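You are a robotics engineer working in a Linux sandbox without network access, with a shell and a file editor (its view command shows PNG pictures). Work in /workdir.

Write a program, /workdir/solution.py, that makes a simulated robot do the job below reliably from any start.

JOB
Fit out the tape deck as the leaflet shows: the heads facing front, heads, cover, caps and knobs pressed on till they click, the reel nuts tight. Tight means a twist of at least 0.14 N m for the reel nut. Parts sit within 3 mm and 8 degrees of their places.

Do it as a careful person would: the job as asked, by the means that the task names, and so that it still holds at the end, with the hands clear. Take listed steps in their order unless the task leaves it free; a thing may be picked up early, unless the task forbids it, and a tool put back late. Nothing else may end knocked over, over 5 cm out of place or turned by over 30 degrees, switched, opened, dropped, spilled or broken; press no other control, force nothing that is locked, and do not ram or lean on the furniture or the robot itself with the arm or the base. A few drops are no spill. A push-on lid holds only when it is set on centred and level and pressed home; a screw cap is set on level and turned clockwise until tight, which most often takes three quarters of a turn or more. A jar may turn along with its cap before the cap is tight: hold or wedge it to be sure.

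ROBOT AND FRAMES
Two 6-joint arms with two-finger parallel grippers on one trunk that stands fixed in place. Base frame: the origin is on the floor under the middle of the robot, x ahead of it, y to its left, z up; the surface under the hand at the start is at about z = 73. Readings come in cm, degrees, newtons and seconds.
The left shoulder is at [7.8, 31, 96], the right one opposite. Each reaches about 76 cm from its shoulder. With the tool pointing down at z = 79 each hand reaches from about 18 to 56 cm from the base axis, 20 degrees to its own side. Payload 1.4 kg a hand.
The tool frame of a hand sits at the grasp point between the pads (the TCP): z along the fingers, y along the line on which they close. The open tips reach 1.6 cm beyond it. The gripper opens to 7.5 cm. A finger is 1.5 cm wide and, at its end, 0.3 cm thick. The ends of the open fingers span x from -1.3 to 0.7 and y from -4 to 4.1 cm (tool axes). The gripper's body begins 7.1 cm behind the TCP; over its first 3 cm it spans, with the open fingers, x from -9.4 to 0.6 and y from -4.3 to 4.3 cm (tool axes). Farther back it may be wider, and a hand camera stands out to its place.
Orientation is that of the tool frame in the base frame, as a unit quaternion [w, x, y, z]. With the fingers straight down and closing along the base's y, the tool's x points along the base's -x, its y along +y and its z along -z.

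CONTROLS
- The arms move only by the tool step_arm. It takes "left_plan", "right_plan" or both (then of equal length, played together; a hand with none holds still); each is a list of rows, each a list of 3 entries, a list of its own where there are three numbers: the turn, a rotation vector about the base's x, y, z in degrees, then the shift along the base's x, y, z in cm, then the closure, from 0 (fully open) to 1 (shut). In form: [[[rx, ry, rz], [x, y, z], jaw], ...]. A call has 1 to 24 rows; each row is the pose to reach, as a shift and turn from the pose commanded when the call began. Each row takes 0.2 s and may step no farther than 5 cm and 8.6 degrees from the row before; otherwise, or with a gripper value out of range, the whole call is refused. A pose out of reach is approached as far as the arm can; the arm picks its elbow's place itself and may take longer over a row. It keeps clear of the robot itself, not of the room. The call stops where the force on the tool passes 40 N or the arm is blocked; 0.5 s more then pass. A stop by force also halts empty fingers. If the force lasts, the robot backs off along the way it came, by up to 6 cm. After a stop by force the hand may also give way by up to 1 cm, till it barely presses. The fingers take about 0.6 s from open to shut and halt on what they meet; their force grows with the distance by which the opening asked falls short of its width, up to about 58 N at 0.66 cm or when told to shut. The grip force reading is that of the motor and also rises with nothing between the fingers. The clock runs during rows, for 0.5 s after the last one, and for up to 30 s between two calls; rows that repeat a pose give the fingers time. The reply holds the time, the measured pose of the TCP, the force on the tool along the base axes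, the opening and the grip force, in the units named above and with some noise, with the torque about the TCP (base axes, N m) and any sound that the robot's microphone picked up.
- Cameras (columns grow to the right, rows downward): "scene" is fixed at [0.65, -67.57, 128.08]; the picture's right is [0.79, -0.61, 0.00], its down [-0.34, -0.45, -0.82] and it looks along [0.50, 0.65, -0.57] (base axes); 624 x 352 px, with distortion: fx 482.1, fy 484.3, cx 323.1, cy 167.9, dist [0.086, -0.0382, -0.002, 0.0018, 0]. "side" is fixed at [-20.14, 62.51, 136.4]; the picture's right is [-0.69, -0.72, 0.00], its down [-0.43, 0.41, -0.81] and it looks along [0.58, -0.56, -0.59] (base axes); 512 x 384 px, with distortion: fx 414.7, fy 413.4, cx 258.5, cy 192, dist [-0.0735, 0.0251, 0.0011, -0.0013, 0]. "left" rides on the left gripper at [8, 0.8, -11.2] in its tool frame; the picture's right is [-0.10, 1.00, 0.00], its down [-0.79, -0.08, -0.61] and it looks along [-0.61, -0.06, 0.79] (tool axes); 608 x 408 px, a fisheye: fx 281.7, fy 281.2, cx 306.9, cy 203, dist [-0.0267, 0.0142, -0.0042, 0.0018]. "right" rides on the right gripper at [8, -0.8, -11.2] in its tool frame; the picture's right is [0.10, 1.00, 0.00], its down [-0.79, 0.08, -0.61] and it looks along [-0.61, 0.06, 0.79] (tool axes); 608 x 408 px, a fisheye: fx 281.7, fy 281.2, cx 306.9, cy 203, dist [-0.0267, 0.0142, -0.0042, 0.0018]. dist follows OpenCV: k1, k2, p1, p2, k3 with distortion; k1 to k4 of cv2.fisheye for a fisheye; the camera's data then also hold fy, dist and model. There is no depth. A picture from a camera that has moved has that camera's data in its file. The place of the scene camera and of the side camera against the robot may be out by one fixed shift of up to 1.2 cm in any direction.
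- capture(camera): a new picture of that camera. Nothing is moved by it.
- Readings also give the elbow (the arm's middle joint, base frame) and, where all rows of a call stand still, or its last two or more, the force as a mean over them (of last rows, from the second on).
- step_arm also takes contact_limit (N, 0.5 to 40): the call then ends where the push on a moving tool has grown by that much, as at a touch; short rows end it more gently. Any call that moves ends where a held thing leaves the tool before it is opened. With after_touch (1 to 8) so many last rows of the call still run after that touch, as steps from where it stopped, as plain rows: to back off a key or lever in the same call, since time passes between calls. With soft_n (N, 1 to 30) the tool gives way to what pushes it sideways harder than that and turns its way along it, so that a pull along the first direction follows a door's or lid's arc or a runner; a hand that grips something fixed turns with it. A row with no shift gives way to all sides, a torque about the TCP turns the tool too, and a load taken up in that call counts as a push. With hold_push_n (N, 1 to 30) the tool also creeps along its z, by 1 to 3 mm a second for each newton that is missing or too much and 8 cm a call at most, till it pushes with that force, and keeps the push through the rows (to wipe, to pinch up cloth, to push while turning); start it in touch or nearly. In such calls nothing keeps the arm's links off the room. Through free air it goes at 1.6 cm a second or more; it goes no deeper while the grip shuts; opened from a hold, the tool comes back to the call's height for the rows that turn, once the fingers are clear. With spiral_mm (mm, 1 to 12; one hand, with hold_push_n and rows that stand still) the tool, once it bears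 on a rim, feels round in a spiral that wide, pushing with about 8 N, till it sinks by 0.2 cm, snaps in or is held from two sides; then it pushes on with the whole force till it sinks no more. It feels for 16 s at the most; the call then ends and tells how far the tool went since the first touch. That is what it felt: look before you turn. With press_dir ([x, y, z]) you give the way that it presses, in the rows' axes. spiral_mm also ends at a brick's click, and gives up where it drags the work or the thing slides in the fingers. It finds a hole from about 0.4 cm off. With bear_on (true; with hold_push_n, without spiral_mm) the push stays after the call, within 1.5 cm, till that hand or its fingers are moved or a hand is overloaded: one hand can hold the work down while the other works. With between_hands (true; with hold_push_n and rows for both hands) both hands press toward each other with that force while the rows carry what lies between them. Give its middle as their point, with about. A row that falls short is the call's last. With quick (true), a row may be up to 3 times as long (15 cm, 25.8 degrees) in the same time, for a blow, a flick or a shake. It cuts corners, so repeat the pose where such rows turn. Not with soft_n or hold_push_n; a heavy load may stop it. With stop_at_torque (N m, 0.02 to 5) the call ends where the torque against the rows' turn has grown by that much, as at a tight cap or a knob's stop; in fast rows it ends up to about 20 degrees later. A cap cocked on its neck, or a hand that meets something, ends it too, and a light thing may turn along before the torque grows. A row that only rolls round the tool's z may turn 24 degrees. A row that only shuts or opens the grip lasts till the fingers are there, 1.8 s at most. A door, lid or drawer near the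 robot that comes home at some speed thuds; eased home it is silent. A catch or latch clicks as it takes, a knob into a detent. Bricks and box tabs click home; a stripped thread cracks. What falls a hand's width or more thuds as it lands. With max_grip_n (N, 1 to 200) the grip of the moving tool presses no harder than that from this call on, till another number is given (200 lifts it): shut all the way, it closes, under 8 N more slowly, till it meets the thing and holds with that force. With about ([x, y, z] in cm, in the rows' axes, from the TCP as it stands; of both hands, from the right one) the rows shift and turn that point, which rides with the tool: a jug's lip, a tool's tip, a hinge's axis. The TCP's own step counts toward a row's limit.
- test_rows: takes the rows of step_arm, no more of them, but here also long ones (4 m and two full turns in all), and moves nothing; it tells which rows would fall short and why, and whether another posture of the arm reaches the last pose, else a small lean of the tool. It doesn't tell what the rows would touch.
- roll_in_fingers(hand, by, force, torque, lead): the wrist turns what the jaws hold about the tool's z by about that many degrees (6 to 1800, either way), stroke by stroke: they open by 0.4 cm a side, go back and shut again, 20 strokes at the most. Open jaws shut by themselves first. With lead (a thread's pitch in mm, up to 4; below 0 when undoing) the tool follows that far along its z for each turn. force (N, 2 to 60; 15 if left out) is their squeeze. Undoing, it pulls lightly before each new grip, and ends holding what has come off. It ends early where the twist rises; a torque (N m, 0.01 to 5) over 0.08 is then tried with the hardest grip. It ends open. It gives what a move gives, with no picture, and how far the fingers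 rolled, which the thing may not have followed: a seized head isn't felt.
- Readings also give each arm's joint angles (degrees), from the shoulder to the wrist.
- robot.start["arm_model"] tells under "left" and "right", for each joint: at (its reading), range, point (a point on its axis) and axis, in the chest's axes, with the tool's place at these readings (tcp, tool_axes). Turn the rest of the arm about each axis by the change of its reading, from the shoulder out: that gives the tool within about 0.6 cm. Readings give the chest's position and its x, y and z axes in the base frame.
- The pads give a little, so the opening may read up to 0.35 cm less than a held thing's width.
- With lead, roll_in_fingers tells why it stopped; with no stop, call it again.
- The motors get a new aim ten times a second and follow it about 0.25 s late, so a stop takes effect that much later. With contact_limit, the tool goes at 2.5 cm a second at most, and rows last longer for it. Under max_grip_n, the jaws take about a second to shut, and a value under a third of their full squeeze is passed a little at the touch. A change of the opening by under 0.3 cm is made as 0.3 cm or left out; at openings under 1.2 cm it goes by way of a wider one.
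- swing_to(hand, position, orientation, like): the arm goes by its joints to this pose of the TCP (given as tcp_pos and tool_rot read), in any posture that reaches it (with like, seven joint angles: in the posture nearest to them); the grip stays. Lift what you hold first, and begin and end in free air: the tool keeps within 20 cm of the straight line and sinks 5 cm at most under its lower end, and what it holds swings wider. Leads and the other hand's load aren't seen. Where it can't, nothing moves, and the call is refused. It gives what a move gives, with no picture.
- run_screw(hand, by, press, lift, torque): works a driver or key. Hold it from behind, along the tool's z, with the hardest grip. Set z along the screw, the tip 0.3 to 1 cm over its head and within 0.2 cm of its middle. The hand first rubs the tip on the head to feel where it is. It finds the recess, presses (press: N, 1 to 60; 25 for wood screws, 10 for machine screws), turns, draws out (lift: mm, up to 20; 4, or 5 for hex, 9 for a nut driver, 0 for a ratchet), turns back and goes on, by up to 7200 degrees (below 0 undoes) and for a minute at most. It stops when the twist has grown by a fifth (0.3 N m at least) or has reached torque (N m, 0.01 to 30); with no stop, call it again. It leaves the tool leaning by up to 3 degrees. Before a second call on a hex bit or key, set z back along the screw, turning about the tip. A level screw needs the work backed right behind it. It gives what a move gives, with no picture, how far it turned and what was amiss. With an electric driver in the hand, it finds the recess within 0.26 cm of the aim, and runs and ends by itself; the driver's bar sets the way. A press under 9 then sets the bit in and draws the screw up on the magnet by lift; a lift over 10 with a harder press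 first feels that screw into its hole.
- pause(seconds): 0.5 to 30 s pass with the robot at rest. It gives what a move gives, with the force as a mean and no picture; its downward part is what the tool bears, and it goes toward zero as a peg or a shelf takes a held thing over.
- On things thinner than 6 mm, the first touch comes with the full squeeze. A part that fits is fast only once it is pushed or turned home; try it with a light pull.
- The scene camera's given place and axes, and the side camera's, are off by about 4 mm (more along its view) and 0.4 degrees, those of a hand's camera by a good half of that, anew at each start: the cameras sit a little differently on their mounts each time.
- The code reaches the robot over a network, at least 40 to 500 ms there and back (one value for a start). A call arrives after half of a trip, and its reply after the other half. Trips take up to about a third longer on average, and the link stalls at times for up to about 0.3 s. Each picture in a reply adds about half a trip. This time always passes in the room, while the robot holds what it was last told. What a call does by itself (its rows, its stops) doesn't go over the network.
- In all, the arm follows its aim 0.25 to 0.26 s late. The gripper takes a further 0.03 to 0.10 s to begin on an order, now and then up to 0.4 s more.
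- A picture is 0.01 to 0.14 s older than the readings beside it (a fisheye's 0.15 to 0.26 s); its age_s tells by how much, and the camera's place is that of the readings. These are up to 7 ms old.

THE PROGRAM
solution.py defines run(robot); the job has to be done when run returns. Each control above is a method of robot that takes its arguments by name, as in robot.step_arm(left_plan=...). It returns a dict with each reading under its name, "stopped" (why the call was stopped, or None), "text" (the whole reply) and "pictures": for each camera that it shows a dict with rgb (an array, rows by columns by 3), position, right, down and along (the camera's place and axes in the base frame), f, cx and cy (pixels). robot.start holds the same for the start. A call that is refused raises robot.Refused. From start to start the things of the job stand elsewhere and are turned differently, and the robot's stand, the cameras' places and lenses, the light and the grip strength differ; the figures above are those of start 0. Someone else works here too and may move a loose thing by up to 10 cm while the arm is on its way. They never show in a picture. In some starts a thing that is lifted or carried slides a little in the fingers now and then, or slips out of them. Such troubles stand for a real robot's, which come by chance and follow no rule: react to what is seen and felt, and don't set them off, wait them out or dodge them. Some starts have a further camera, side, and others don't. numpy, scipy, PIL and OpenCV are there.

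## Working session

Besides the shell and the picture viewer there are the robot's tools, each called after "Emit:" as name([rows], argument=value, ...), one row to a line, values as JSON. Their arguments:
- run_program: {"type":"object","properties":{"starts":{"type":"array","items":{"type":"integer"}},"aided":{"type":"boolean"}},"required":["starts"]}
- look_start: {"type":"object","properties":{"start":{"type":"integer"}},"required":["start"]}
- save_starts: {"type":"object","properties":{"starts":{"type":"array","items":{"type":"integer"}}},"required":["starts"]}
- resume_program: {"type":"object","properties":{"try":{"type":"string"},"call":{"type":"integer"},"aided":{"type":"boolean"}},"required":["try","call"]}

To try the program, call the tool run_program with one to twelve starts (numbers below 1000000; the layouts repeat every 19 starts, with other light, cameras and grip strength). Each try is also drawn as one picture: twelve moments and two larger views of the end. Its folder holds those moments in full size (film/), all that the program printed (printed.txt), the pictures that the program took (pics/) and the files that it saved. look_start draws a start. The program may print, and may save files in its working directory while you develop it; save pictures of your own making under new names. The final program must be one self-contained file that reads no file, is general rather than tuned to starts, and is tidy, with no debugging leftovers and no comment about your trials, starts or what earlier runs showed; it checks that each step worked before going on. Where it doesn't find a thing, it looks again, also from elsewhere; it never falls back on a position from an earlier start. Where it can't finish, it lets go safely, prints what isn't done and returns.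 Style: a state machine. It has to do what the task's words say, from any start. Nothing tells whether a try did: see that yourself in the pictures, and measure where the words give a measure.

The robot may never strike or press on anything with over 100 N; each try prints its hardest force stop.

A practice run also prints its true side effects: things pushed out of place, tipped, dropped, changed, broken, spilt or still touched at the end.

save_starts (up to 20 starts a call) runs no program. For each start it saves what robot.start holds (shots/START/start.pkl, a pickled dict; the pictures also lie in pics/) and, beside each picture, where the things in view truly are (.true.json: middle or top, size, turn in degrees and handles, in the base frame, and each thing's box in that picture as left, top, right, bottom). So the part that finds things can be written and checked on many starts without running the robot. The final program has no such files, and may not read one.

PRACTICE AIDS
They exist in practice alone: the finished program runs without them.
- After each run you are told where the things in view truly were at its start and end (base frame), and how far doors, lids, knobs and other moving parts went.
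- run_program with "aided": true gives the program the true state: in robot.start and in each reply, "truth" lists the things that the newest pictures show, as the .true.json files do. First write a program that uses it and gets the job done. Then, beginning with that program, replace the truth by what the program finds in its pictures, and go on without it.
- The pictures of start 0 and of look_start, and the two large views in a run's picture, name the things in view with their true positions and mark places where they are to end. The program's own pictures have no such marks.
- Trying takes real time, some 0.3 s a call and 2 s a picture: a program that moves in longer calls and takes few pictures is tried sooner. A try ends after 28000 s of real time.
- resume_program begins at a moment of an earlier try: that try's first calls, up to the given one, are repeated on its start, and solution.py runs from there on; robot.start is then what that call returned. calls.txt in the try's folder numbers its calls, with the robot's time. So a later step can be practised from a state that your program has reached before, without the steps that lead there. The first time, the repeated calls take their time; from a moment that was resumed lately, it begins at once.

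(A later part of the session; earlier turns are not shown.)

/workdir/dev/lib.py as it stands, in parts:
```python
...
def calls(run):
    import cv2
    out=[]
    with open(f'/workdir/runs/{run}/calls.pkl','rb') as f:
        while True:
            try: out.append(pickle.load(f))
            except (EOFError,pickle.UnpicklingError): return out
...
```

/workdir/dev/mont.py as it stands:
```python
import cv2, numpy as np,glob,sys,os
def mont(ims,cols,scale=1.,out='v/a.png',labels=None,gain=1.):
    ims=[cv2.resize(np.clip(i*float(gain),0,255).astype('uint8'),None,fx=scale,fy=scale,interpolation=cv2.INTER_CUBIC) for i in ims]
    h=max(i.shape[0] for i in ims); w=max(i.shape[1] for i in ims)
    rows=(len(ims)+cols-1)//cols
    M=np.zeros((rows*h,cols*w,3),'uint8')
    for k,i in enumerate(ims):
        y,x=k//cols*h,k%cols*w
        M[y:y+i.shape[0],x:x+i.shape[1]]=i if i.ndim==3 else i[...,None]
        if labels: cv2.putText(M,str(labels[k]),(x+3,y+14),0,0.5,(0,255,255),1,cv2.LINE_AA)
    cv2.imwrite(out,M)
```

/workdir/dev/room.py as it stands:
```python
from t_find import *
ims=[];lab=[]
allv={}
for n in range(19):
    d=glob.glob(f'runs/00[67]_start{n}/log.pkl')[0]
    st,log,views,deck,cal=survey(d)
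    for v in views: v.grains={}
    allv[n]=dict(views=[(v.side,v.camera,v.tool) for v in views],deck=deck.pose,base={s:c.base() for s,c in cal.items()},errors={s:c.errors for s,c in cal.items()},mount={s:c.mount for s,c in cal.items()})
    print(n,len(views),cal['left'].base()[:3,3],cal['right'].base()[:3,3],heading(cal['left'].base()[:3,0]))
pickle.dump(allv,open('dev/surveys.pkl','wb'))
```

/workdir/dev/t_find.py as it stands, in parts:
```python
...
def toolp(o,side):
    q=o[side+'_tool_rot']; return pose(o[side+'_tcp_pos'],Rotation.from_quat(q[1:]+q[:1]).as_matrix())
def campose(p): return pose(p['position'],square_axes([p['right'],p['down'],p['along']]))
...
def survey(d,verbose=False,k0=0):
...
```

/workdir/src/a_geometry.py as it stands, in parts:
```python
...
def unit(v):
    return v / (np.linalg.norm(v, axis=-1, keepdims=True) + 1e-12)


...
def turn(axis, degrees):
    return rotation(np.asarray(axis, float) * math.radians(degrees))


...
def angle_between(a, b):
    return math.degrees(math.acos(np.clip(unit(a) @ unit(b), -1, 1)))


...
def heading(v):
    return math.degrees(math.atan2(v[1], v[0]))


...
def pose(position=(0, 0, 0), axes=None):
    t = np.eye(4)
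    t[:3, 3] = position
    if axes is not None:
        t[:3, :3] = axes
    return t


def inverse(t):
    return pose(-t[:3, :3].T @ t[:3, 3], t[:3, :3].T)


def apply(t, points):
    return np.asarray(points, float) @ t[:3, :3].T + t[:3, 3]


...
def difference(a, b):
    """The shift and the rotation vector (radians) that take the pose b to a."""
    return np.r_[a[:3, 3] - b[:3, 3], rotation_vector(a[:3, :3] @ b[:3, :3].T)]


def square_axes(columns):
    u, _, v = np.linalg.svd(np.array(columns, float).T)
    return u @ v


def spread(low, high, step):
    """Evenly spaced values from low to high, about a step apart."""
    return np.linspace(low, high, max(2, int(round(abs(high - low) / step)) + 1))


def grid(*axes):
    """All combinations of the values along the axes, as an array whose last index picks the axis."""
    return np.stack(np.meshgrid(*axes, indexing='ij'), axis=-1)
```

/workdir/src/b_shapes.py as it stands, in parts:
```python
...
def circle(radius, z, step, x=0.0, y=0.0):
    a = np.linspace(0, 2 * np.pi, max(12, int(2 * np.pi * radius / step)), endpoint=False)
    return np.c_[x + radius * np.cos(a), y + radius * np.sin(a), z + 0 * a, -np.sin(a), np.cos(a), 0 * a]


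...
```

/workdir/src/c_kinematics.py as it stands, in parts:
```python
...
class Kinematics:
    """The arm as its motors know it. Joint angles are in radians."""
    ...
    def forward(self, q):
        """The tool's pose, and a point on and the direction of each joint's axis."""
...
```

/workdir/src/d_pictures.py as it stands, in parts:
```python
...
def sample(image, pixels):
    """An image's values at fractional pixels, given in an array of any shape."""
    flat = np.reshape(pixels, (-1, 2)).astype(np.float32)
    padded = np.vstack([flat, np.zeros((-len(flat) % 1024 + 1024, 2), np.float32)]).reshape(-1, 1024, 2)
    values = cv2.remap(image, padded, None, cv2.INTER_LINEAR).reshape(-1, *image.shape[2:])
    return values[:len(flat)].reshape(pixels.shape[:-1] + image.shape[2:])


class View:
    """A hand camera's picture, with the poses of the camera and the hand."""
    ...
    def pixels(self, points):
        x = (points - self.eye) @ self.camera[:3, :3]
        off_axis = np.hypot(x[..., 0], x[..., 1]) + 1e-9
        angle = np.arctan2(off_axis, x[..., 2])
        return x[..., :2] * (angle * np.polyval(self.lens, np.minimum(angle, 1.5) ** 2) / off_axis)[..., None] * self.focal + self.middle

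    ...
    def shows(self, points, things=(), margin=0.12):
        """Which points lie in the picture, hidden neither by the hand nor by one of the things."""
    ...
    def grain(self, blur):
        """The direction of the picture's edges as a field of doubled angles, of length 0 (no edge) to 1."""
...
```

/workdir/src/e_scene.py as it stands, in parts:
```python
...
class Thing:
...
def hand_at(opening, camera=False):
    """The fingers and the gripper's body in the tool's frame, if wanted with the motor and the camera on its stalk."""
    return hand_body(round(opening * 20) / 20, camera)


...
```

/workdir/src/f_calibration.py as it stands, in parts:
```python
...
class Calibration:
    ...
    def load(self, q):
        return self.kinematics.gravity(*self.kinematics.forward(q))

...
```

View /workdir/v/a.png

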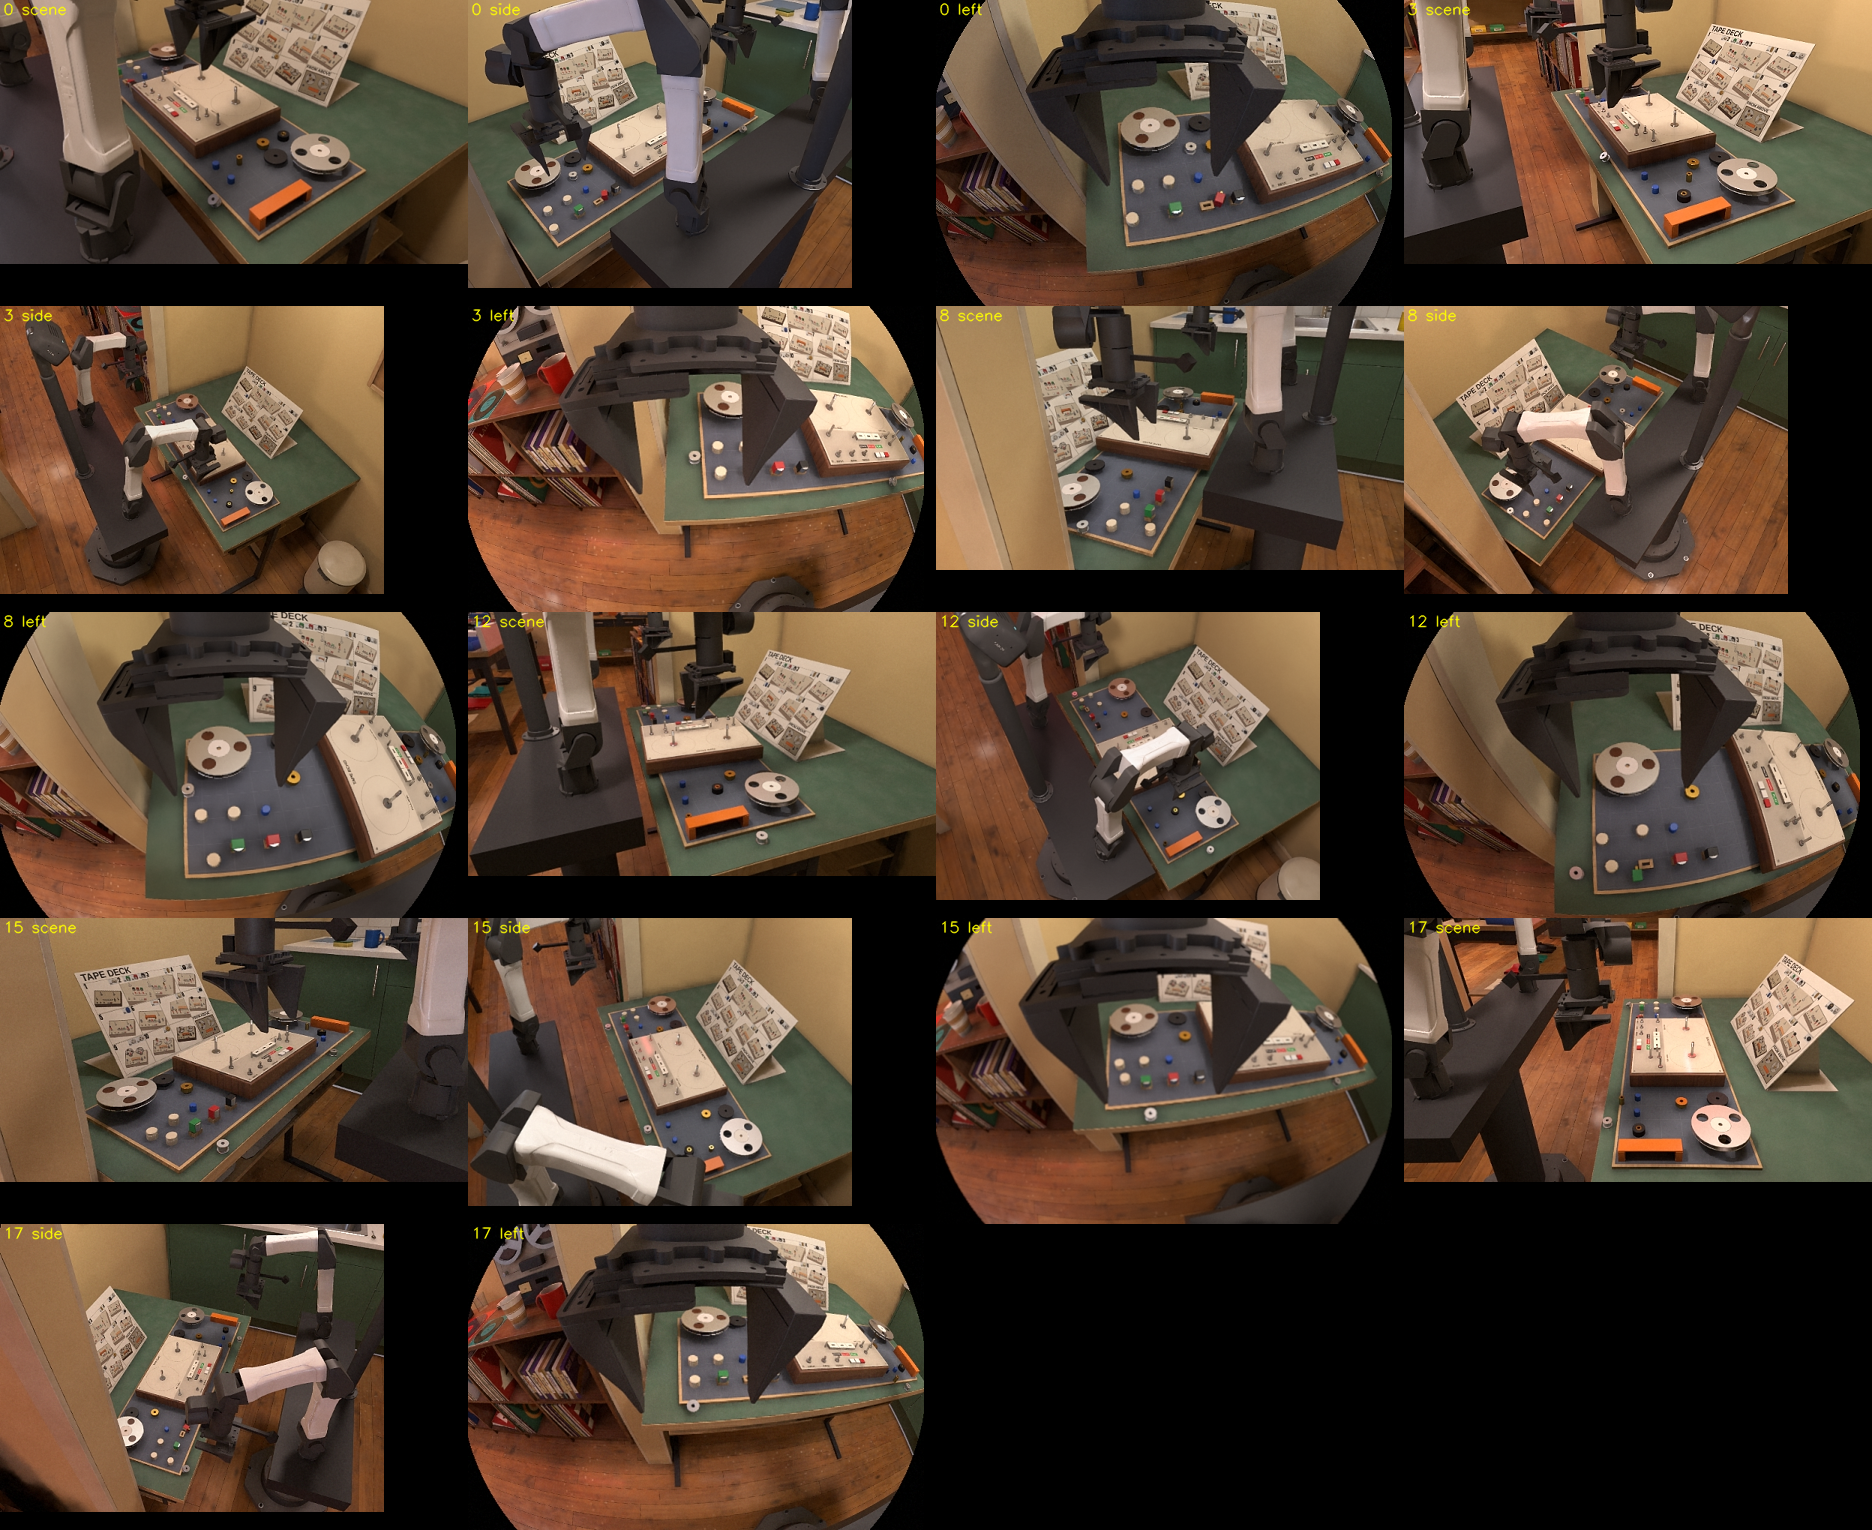

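```bash
cd /workdir; python dev/room.py; cat > dev/room2.py <<'E'
from t_find import *
def rect(v,z=-.9,x0=-75,x1=-25,y0=-30,y1=40,s=.125):
    P=grid(np.arange(x0,x1,s),np.arange(y1,y0,-s),(z,))[:,:,0].transpose(1,0,2)
    im=np.ascontiguousarray(sample(v.colour,v.pixels(P))[...,::-1]).clip(0,255).astype('uint8')
    for x in range(x0,x1,5): cv2.line(im,(int((x-x0)/s),0),(int((x-x0)/s),8),(0,255,0)); cv2.putText(im,str(x),(int((x-x0)/s),20),0,.35,(0,255,0))
    for y in range(y0,y1,5): cv2.line(im,(0,int((y1-y)/s)),(8,int((y1-y)/s)),(0,255,0)); cv2.putText(im,str(y),(10,int((y1-y)/s)),0,.35,(0,255,0))
    return im
ims=[];lab=[]
for n in (0,3,8,12,15):
    st,log,views,deck,cal=survey(glob.glob(f'runs/00[67]_start{n}/log.pkl')[0])
    L=[v for v in views if v.side=='left']
    for v in (L[0],L[-1]): ims.append(rect(v)); lab.append(f'      {n} {v.eye.round(0)}')
mont(ims,5,1,'v/a.png',lab)
E
python dev/room2.py
```

```text
0 10 [  7.69 -44.36 -73.51] [  7.56 -43.59 -73.99] 89.79599114331215
1 10 [  7.94 -46.72 -73.84] [  7.28 -46.98 -74.26] 90.114396045261
2 10 [  7.66 -42.93 -74.26] [  7.73 -43.74 -73.94] 91.30562987712817
3 10 [ -7.6  -52.71 -74.07] [ -8.13 -53.49 -73.82] 90.08810798902105
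4 10 [  7.74 -52.94 -73.86] [  7.93 -53.66 -73.85] 89.91498917644009
5 10 [ -2.23 -52.53 -74.19] [ -2.35 -52.54 -73.77] 88.83009543656436
6 10 [  8.54 -41.22 -74.01] [  7.69 -42.5  -74.91] 89.78956068867058
7 10 [ -7.47 -54.2  -73.89] [ -7.21 -51.25 -74.01] 89.67162744843165
8 10 [  8.29 -37.98 -73.85] [  7.54 -40.01 -73.4 ] 90.0066234655948
9 10 [ -7.47 -55.17 -73.83] [ -7.47 -54.57 -73.39] 90.33076448282519
10 10 [ -1.56 -47.35 -73.61] [ -1.42 -46.81 -73.71] 90.05411209319014
11 10 [ 13.09 -46.94 -74.16] [ 11.9  -46.16 -73.63] 90.90099159956587
12 10 [  2.71 -37.33 -73.77] [  2.63 -39.1  -73.41] 90.27654919613784
13 10 [  8.31 -42.84 -73.74] [  8.18 -44.15 -73.59] 89.40402554744627
14 10 [  8.05 -45.08 -73.42] [  6.69 -44.34 -73.43] 89.14685636047622
15 9 [ 13.32 -50.86 -73.96] [ 12.8  -51.68 -74.01] 89.65215741431979
16 10 [ -2.86 -53.49 -74.14] [ -2.47 -53.94 -73.41] 89.61247671307505
17 8 [  4.42 -59.47 -74.33] [  2.7  -56.97 -73.59] 91.15927438391456
18 10 [ 13.14 -46.09 -73.72] [ 13.8  -47.46 -74.06] 90.14827526821246
```

View /workdir/v/a.png

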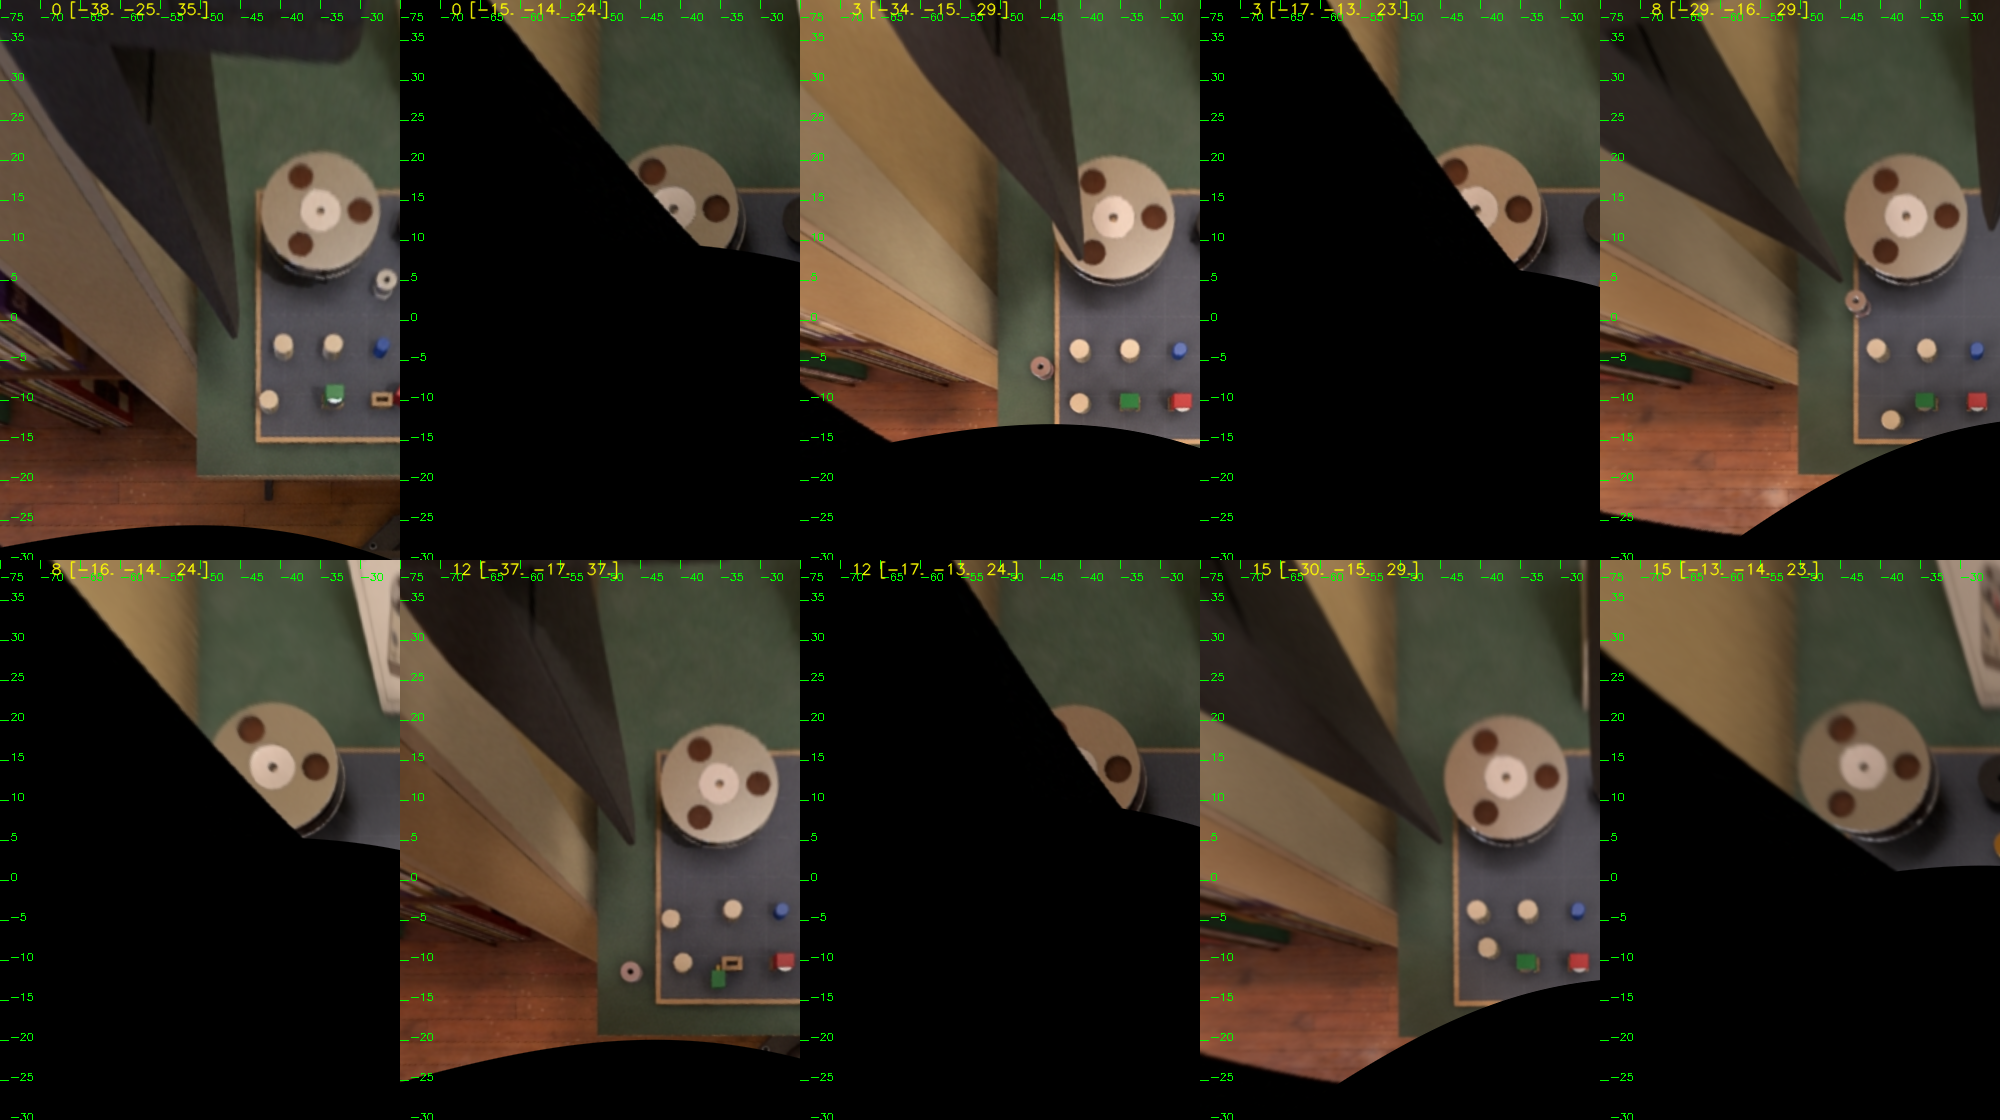

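```bash
cd /workdir; cat >> dev/t_find.py <<'E'
def cached(n):
    S=pickle.load(open('/workdir/dev/surveys.pkl','rb'))[n]
    st,log=pickle.load(open(glob.glob(f'/workdir/runs/00[67]_start{n}/log.pkl')[0],'rb')); out=[]
    for side in ('left','right'):
        seq=[(st,st['pictures'][side])]+[(o,c['pictures'][side]) for s,o,c in log if s==side]
        for s,cam,tool in S['views']:
            if s!=side: continue
            o,p=min(seq,key=lambda x:np.linalg.norm(difference(S['base'][side]@toolp(x[0],side),tool)*LEVERS))
            v=View(p,cam,tool,hand_at(7.5)); v.side=side; v.placed=True; out.append(v)
    return st,S,out
E
cat > dev/room3.py <<'E'
from t_find import *
xs,ys=np.arange(-80,-45,.25),np.arange(-15,30,.25); G=grid(xs,ys); tot=np.zeros(G.shape[:2]); cnt=tot.copy()+3
for n in range(19):
    st,S,views=cached(n)
    for v in views:
        if v.side!='left' or v.eye[0]>-22: continue
        for z in (0,5,10,15,20):
            P=np.dstack([G,np.full(G.shape[:2],z)]).reshape(-1,3); ok=v.shows(P); u=v.pixels(P); d=unit(v.pixels(P+EZ*.1)-u)
            s=np.einsum('nc,nc->n',sample(v.grain(0),u),np.c_[d[:,0]**2-d[:,1]**2,2*d[:,0]*d[:,1]])
            tot+=(s*ok).reshape(tot.shape); cnt+=ok.reshape(tot.shape)
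m=tot/cnt; im=cv2.resize((m.T[::-1]*400).clip(0,255).astype('uint8'),None,fx=4,fy=4); cv2.imwrite('v/a.png',im)
from scipy.ndimage import maximum_filter
pk=np.argwhere((m==maximum_filter(m,9))&(m>.2)); print([(xs[i],ys[j],round(m[i,j],2)) for i,j in pk])
c=calls('012_start19'); st=c[0][2]; K=Kinematics(st['arm_model']['left'],pose(st['chest position'],square_axes(st['chest axes'])))
W=pose((7.7,-44.4,-73.9),turn(EZ,90))
for k in (27,29,31,35,36):
    q=np.radians(np.array(c[k][2]['left_joint angles'])[JOINTS]); t,p,a=K.forward(q); print(k,apply(W,p).round(1).tolist(),(a@W[:3,:3].T)[3:].round(2).tolist())
print(st['arm_model']['left'])
E
python dev/room3.py
```

```text
[(np.float64(-79.5), np.float64(-5.5), np.float64(0.22)), (np.float64(-78.25), np.float64(-7.25), np.float64(0.28)), (np.float64(-78.0), np.float64(-9.5), np.float64(0.4)), (np.float64(-75.75), np.float64(-10.0), np.float64(0.37)), (np.float64(-75.75), np.float64(-8.0), np.float64(0.27)), (np.float64(-75.5), np.float64(-13.25), np.float64(0.46)), (np.float64(-75.25), np.float64(-5.0), np.float64(0.22)), (np.float64(-73.75), np.float64(-5.5), np.float64(0.24)), (np.float64(-73.5), np.float64(-6.75), np.float64(0.27)), (np.float64(-73.0), np.float64(-10.5), np.float64(0.28)), (np.float64(-71.75), np.float64(-13.25), np.float64(0.36)), (np.float64(-70.75), np.float64(-14.5), np.float64(0.36)), (np.float64(-70.75), np.float64(0.5), np.float64(0.23)), (np.float64(-70.0), np.float64(-10.75), np.float64(0.31)), (np.float64(-69.0), np.float64(-7.25), np.float64(0.3)), (np.float64(-68.0), np.float64(-14.5), np.float64(0.3)), (np.float64(-67.5), np.float64(-7.75), np.float64(0.31)), (np.float64(-66.5), np.float64(-14.25), np.float64(0.3)), (np.float64(-64.75), np.float64(-8.75), np.float64(0.28)), (np.float64(-64.0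), np.float64(-6.0), np.float64(0.26)), (np.float64(-63.75), np.float64(-3.25), np.float64(0.74)), (np.float64(-63.5), np.float64(-13.5), np.float64(0.3)), (np.float64(-62.25), np.float64(-13.5), np.float64(0.28)), (np.float64(-61.75), np.float64(-9.5), np.float64(0.31)), (np.float64(-60.25), np.float64(-13.25), np.float64(0.29)), (np.float64(-59.5), np.float64(-10.25), np.float64(0.33)), (np.float64(-59.0), np.float64(-13.5), np.float64(0.31)), (np.float64(-58.75), np.float64(-7.5), np.float64(0.39)), (np.float64(-57.25), np.float64(-11.0), np.float64(0.26)), (np.float64(-56.75), np.float64(-14.0), np.float64(0.35)), (np.float64(-56.75), np.float64(-7.0), np.float64(0.42)), (np.float64(-55.25), np.float64(-10.25), np.float64(0.24)), (np.float64(-55.25), np.float64(-7.75), np.float64(0.43)), (np.float64(-54.75), np.float64(-14.5), np.float64(0.31)), (np.float64(-52.75), np.float64(-11.25), np.float64(0.26)), (np.float64(-52.25), np.float64(-3.25), np.float64(0.61)), (np.float64(-51.75), np.float64(-13.0), np.float64(0.26)), (np.float64(-51.0), np.float64(3.5), np.float64(0.59)), (np.float64(-50.75), np.float64(-3.5), np.float64(0.52)), (np.float64(-50.5), np.float64(-11.25), np.float64(0.27)), (np.float64(-48.75), np.float64(-11.25), np.float64(0.22))]
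27 [[-22.3, -38.4, 18.0], [-23.3, -36.7, 22.1], [-32.5, -20.9, 41.1], [-44.7, -0.1, 33.7], [-47.2, 4.2, 26.9], [-43.1, 2.5, 24.0]] [[-0.86, -0.5, -0.0], [-0.5, 0.85, 0.15], [-0.59, -0.46, 0.66]]
29 [[-22.3, -38.4, 18.0], [-23.3, -36.7, 22.1], [-32.7, -21.0, 41.1], [-44.8, -0.6, 32.4], [-47.6, 4.0, 26.0], [-43.4, 2.5, 23.1]] [[-0.86, -0.51, -0.0], [-0.5, 0.84, 0.21], [-0.61, -0.51, 0.6]]
31 [[-22.3, -38.4, 18.0], [-23.3, -36.7, 22.1], [-32.7, -20.9, 41.1], [-44.7, -0.9, 31.4], [-47.6, 4.1, 25.4], [-43.5, 2.7, 22.4]] [[-0.86, -0.51, -0.0], [-0.49, 0.83, 0.27], [-0.62, -0.55, 0.56]]
35 [[-22.3, -38.4, 18.0], [-23.3, -36.7, 22.1], [-32.8, -20.8, 40.9], [-44.6, -1.0, 30.7], [-47.7, 4.2, 24.9], [-43.5, 3.0, 21.8]] [[-0.86, -0.51, 0.0], [-0.49, 0.82, 0.31], [-0.64, -0.58, 0.51]]
36 [[-22.3, -38.4, 18.0], [-23.3, -36.7, 22.1], [-32.9, -20.7, 40.8], [-44.5, -1.3, 29.6], [-47.8, 4.2, 24.3], [-43.6, 3.2, 21.3]] [[-0.86, -0.51, -0.0], [-0.47, 0.79, 0.39], [-0.67, -0.61, 0.43]]
{'at': [32.89, 19.09, 0.0, 82.78, 77.98, 89.74, 32.66], 'range': [[-148.0, 173.0], [-88.0, 118.0], [0.0, 0.0], [2.0, 175.0], [-88.0, 88.0], [2.0, 178.0], [-118.0, 118.0]], 'point': [[6.0, 30.0, -4.09], [7.68, 28.91, 0.0], [7.68, 28.91, 0.0], [14.93, 24.22, 24.95], [36.1, 10.53, 25.78], [39.43, 8.38, 18.39], [36.11, 10.51, 14.85]], 'axis': [[0.0, 0.0, -1.0], [0.543, 0.8397, 0.0], [0.0, 0.0, 0.0], [0.543, 0.8397, 0.0], [0.543, 0.8397, 0.0], [0.8397, -0.543, 0.0028], [0.0001, 0.0052, 1.0]], 'slides': [False, False, False, False, False, False, False], 'tcp': [31.71, 10.45, 1.75], 'tool_axes': [[-1.0, 0.004, 0.0001], [0.004, 1.0, -0.0052], [-0.0001, -0.0052, -1.0]]}
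```

View /workdir/v/a.png

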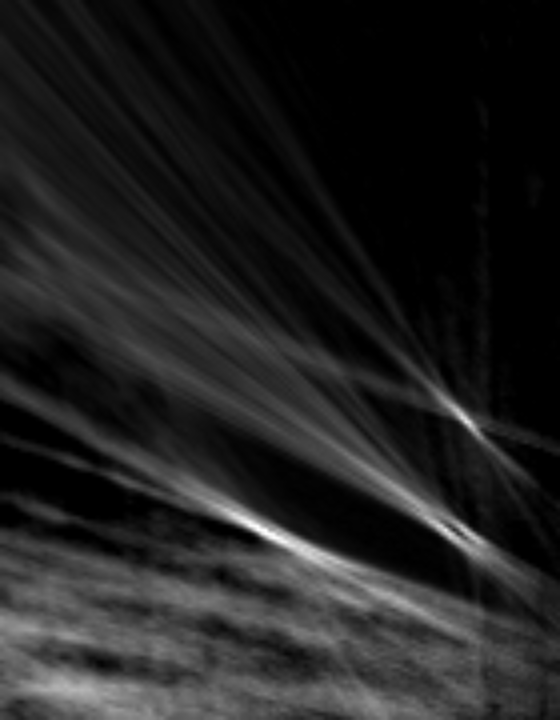

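```bash
cd /workdir
cat > dev/room4.py <<'E'
from t_find import *
st,S,views=cached(7)
mont([v.colour[::-1,::-1,::-1] for v in views],4,.75,'v/a.png',[f'{v.side} {v.eye.round(0)} {apply(v.tool,TIP).round(0)}' for v in views])
for v in views: print(v.side,v.tool[:3,3].round(0),round(heading(-v.tool[:3,0])),round(angle_between(v.tool[:3,2],-EZ)))
ims=[];lab=[]
for n,cam in ((0,'scene'),(0,'side'),(3,'side'),(8,'side'),(17,'side'),(8,'scene')):
    st=pickle.load(open(f'shots/{n}/start.pkl','rb')); p=st['pictures'][cam]; C=campose(p)
    for z in (89.3,):
        P=grid(np.arange(-20,40,.2),np.arange(55,-55,-.2),(z,))[:,:,0].transpose(1,0,2); x=(P-C[:3,3])@C[:3,:3]
        u=cv2.projectPoints(x.reshape(-1,3),np.zeros(3),np.zeros(3),np.array([[p['f'],0,p['cx']],[0,p['fy'],p['cy']],[0,0,1]]),np.array(p['dist']))[0].reshape(*P.shape[:2],2)
        im=np.ascontiguousarray(sample(p['rgb'],u)[...,::-1])
        for xx in range(-20,40,10): cv2.line(im,(int((xx+20)/.2),0),(int((xx+20)/.2),550),(0,255,0))
        for yy in range(-50,55,10): cv2.line(im,(0,int((55-yy)/.2)),(10,int((55-yy)/.2)),(0,255,0))
        ims.append(im); lab.append(f'{n} {cam}')
mont(ims,6,1,'v/b.png',lab,1.5)
E
python dev/room4.py
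```

```text
left [-32.  -6.  20.] 83 12
left [-45. -24.  24.] 90 3
left [-33. -10.   8.] 83 27
left [-28.   8.  13.] 81 37
left [-10.  -2.  19.] 60 37
right [ 28. -22.  24.] 85 2
right [32. -6. 19.] 73 8
right [ 28. -10.   9.] 76 16
right [28.  8. 12.] 79 32
right [10. -2. 19.] 100 32
```

View /workdir/v/a.png

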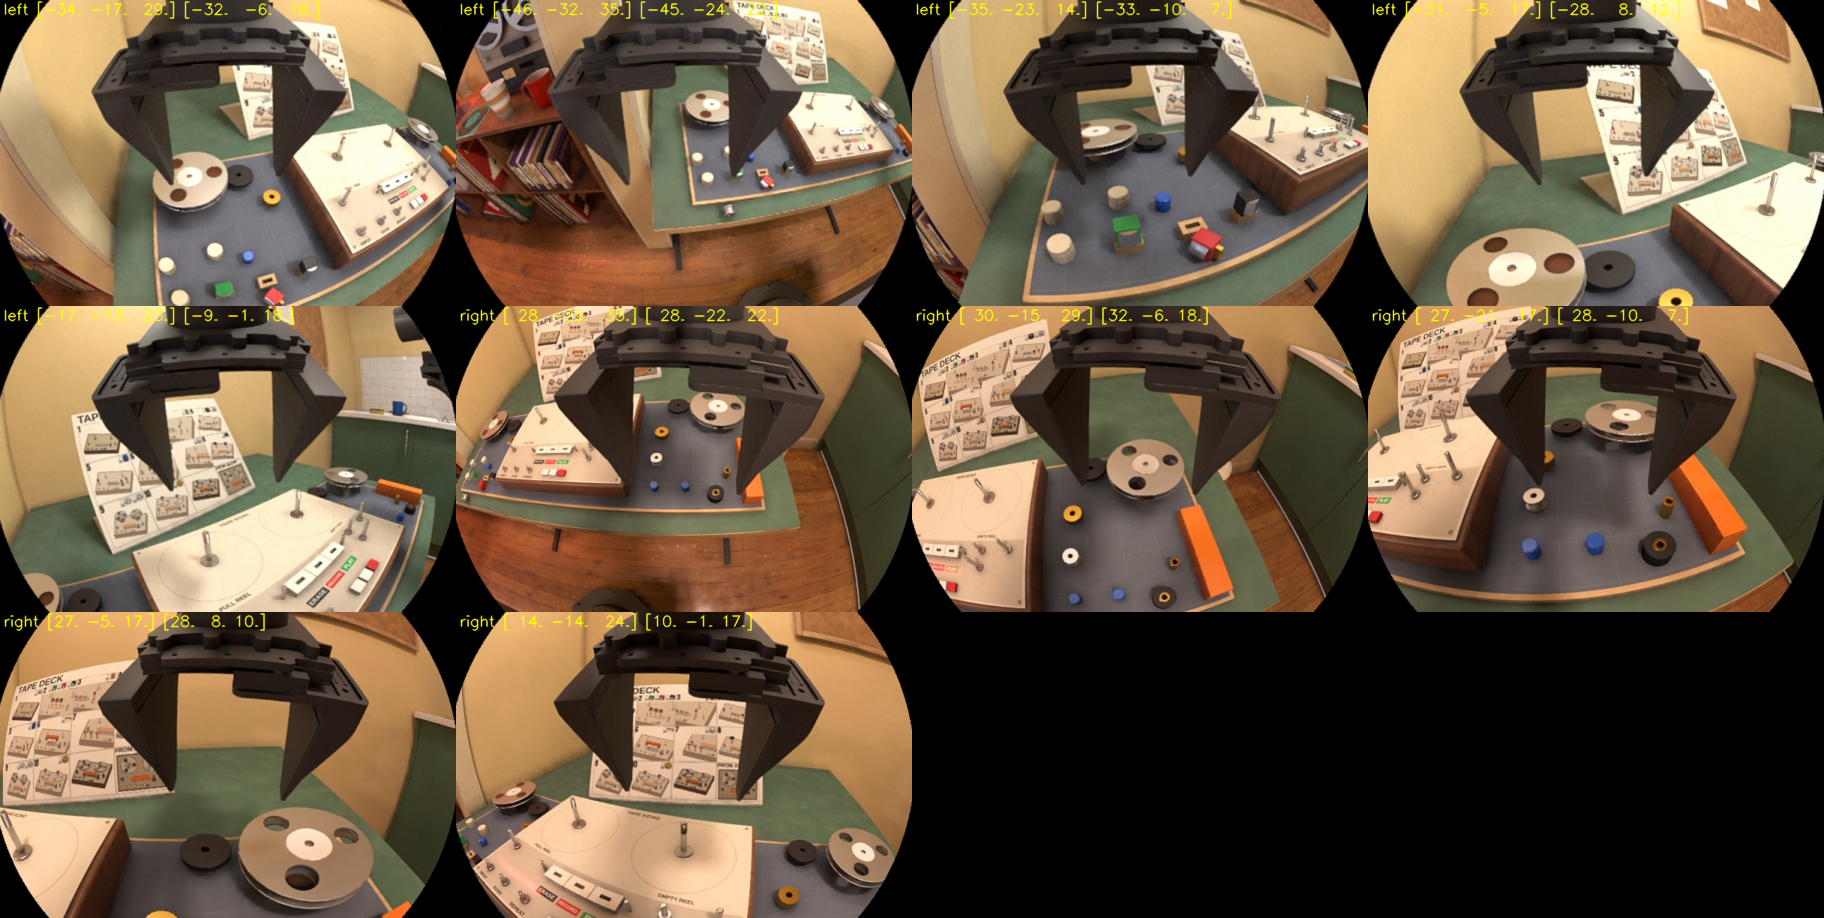

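View /workdir/v/b.png

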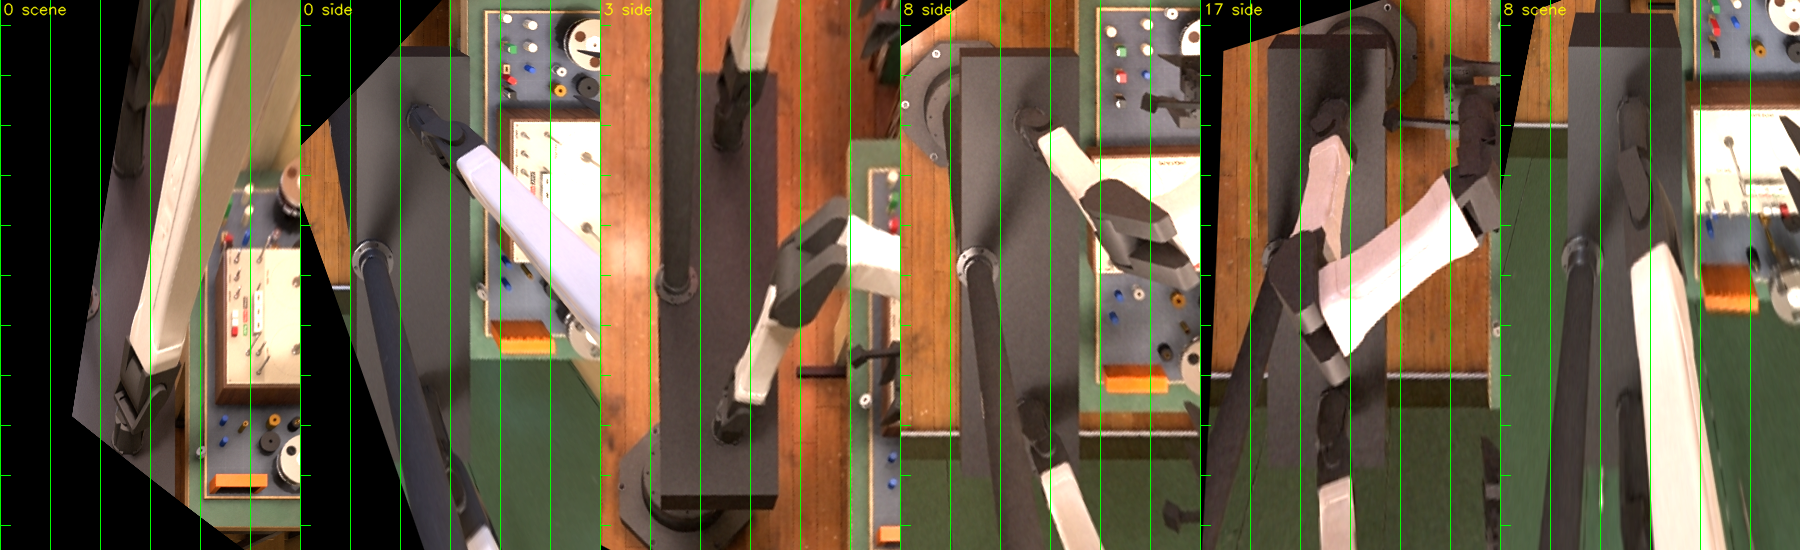

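```bash
cd /workdir; python - <<'E'
import json
j=json.load(open('shots/7/pics/000_scene.true.json')); print(j['things'][5])
E
cat > dev/col.py <<'E'
from t_find import *
def truth(n,deck):
    T={}
    for f in glob.glob(f'/workdir/shots/{n}/pics/*.true.json'):
        for t in json.load(open(f))['things']: T[(t['name'],tuple(t['centre']))]=t
    T=list(T.values()); d=[t for t in T if t['name']=='tape deck'][0]
    W=deck@inverse(pose((*d['centre'][:2],78.9),turn(EZ,d['yaw'])))
    for t in T: t['world']=apply(W,t['centre'])
    return [t for t in T if t is not d]
SH={'reel table':REEL_TABLE,'full tape reel':REEL,'empty tape reel':REEL,'guide roller':GUIDE_ROLLER,'pinch roller':PINCH_ROLLER,'capstan sleeve':SLEEVE,'reel nut':NUT,'roller cap':CAP,'control knob':KNOB}
if __name__=='__main__':
    data={}
    for n in range(19):
        st,S,views=cached(n); deck=Thing('deck',DECK,S['deck']); T=truth(n,S['deck'])
        things=[deck]+reels
        G=grid(spread(-41,41,1),spread(-14,14,1),(0,)).reshape(-1,3)
        TB=grid(spread(-49,49,1),(-18,-17,17,18,19),(-.9,)).reshape(-1,3); PL=apply(deck.pose,grid(spread(-16,16,1),spread(-2,12,1),(0,)).reshape(-1,3))
        for v in views:
            ok=v.shows(G,things)
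            if ok.sum()<60: continue
            lg=lambda P:np.log(sample(v.colour,v.pixels(P))+10)
            ref=np.median(lg(G[ok]),0); data.setdefault('matraw',[]).append(ref)
            for nm,P in (('table',TB),('plate',PL)):
                ok=v.shows(P,things)
                if ok.sum()>30: data.setdefault(nm,[]).append(np.median(lg(P[ok]),0)-ref)
            extra=[dict(name='head%d'%k,world=np.array([x,-10.7,2.2])) for k,x in enumerate((-22.2,-28,-33.8))]+[dict(name='cover',world=np.array([40.2,-7.4,2.8]))]
            for t in T+extra:
                r=SH[t['name']].high[0] if t['name'] in SH else .9
                P=t['world']+circle(r*.6,.3,.3)[:,:3]; ok=v.shows(P,[deck])
                if ok.mean()>.8 and np.linalg.norm(t['world']-v.eye)<40: data.setdefault(t['name'],[]).append(np.median(lg(P[ok]),0)-ref)
    M=np.array([[1/3,1/3,1/3],[.5,0,-.5],[-.25,.5,-.25]])
    for k,d in data.items():
        d=np.array(d)@M.T; print('%16s'%k,len(d),*[np.percentile(d[:,j],[5,25,50,75,95]) for j in range(3)])
E
python dev/col.py
```

```text
{'name': 'guide roller', 'centre': [36.6, 29.3, 74.1], 'size': [2.4, 2.4, 1.6], 'yaw': 91.0, 'tilt': 90, 'foot_top_z': [72.5, 75.7], 'box': [152, 160, 162, 171]}
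          matraw 187 [4.15 4.31 4.4  4.51 4.69] [-0.01  0.02  0.03  0.05  0.09] [-0.03 -0.03 -0.02 -0.02 -0.  ]
           table 187 [-0.08  0.02  0.1   0.16  0.24] [0.01 0.04 0.05 0.06 0.09] [0.06 0.08 0.09 0.1  0.11]
           plate 187 [0.72 0.81 0.92 0.98 1.08] [0.06 0.1  0.12 0.13 0.14] [0.01 0.02 0.03 0.03 0.05]
           head0 42 [-0.41 -0.28 -0.1  -0.04  0.24] [-0.    0.05  0.06  0.08  0.2 ] [0.   0.01 0.01 0.02 0.02]
           head1 43 [-0.03  0.07  0.14  0.18  0.32] [-0.02  0.3   0.49  0.57  0.6 ] [-0.26 -0.23 -0.21 -0.12  0.01]
           head2 43 [-0.21 -0.15 -0.11 -0.05  0.25] [-0.07 -0.05 -0.04 -0.02  0.26] [0.02 0.23 0.34 0.35 0.36]
  full tape reel 57 [0.33 0.37 0.43 0.46 0.55] [0.17 0.19 0.21 0.24 0.27] [0.01 0.02 0.03 0.04 0.05]
    guide roller 59 [0.18 0.38 0.55 0.76 0.99] [-0.02  0.04  0.06  0.12  0.24] [-0.07 -0.01  0.01  0.02  0.03]
        reel nut 82 [-0.27 -0.04  0.35  0.49  0.72] [0.48 0.53 0.56 0.59 0.64] [0.11 0.13 0.15 0.16 0.17]
      roller cap 134 [-0.04  0.1   0.17  0.32  0.4 ] [-0.47 -0.39 -0.33 -0.27 -0.22] [-0.07 -0.06 -0.05 -0.05 -0.04]
    control knob 73 [0.39 0.58 0.74 0.78 0.82] [0.12 0.15 0.16 0.17 0.19] [0.02 0.02 0.03 0.03 0.04]
      reel table 107 [-0.52 -0.43 -0.36 -0.28 -0.18] [0.06 0.08 0.09 0.1  0.11] [-0.    0.    0.01  0.01  0.03]
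 empty tape reel 33 [0.41 0.54 0.56 0.61 0.66] [0.11 0.12 0.16 0.18 0.19] [0.01 0.01 0.02 0.02 0.03]
    pinch roller 42 [-0.79 -0.62 -0.47 -0.38 -0.32] [0.05 0.08 0.11 0.13 0.27] [-0.01 -0.    0.01  0.02  0.05]
  capstan sleeve 38 [-0.86 -0.56 -0.32 -0.16  0.21] [0.29 0.43 0.47 0.56 0.64] [0.08 0.11 0.13 0.15 0.17]
           cover 43 [0.13 0.2  0.24 0.28 0.33] [0.74 0.8  0.83 0.89 0.93] [0.07 0.08 0.1  0.12 0.15]
```

```bash
cd /workdir; python - <<'E'
import json,glob
S={}
for f in glob.glob('shots/*/pics/000_scene.true.json'):
    for t in json.load(open(f))['things']: S.setdefault(t['name'],set()).add(tuple(t['size']))
print(S)
E
cat > dev/z1.py <<'E'
from t_find import *
def crop(v,c,h,n=260):
    z=unit(c-v.eye); x=unit(np.cross(z,EZ)); y=np.cross(z,x); g=np.linspace(-h,h,n)
    P=c+g[None,:,None]*x+g[:,None,None]*y
    return np.ascontiguousarray(sample(v.colour,v.pixels(P))[...,::-1])
if __name__=='__main__':
    ims=[]
    for n in (0,2,7,9,11,12,13,14,16,17,18):
        st,S,views=cached(n); v=min([v for v in views if v.side=='left'],key=lambda v:np.linalg.norm(v.eye-(-31,-22,14)))
        ims.append(crop(v,np.array([-28,-10.7,1]),10,440)[110:330])
    mont(ims,4,1,'v/a.png',gain=1.3)
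E
python dev/z1.py
```

```text
{'tape deck': {(35.2, 26.2, 9.7)}, 'reel table': {(5.4, 5.4, 1.6)}, 'full tape reel': {(12.7, 12.1, 1.2)}, 'empty tape reel': {(12.7, 12.1, 1.2)}, 'guide roller': {(2.4, 2.4, 1.6)}, 'pinch roller': {(3.0, 3.0, 1.6)}, 'capstan sleeve': {(1.4, 1.4, 2.2)}, 'reel nut': {(3.0, 3.0, 1.7)}, 'roller cap': {(1.6, 1.6, 1.6)}, 'control knob': {(2.2, 2.2, 1.7)}}
```

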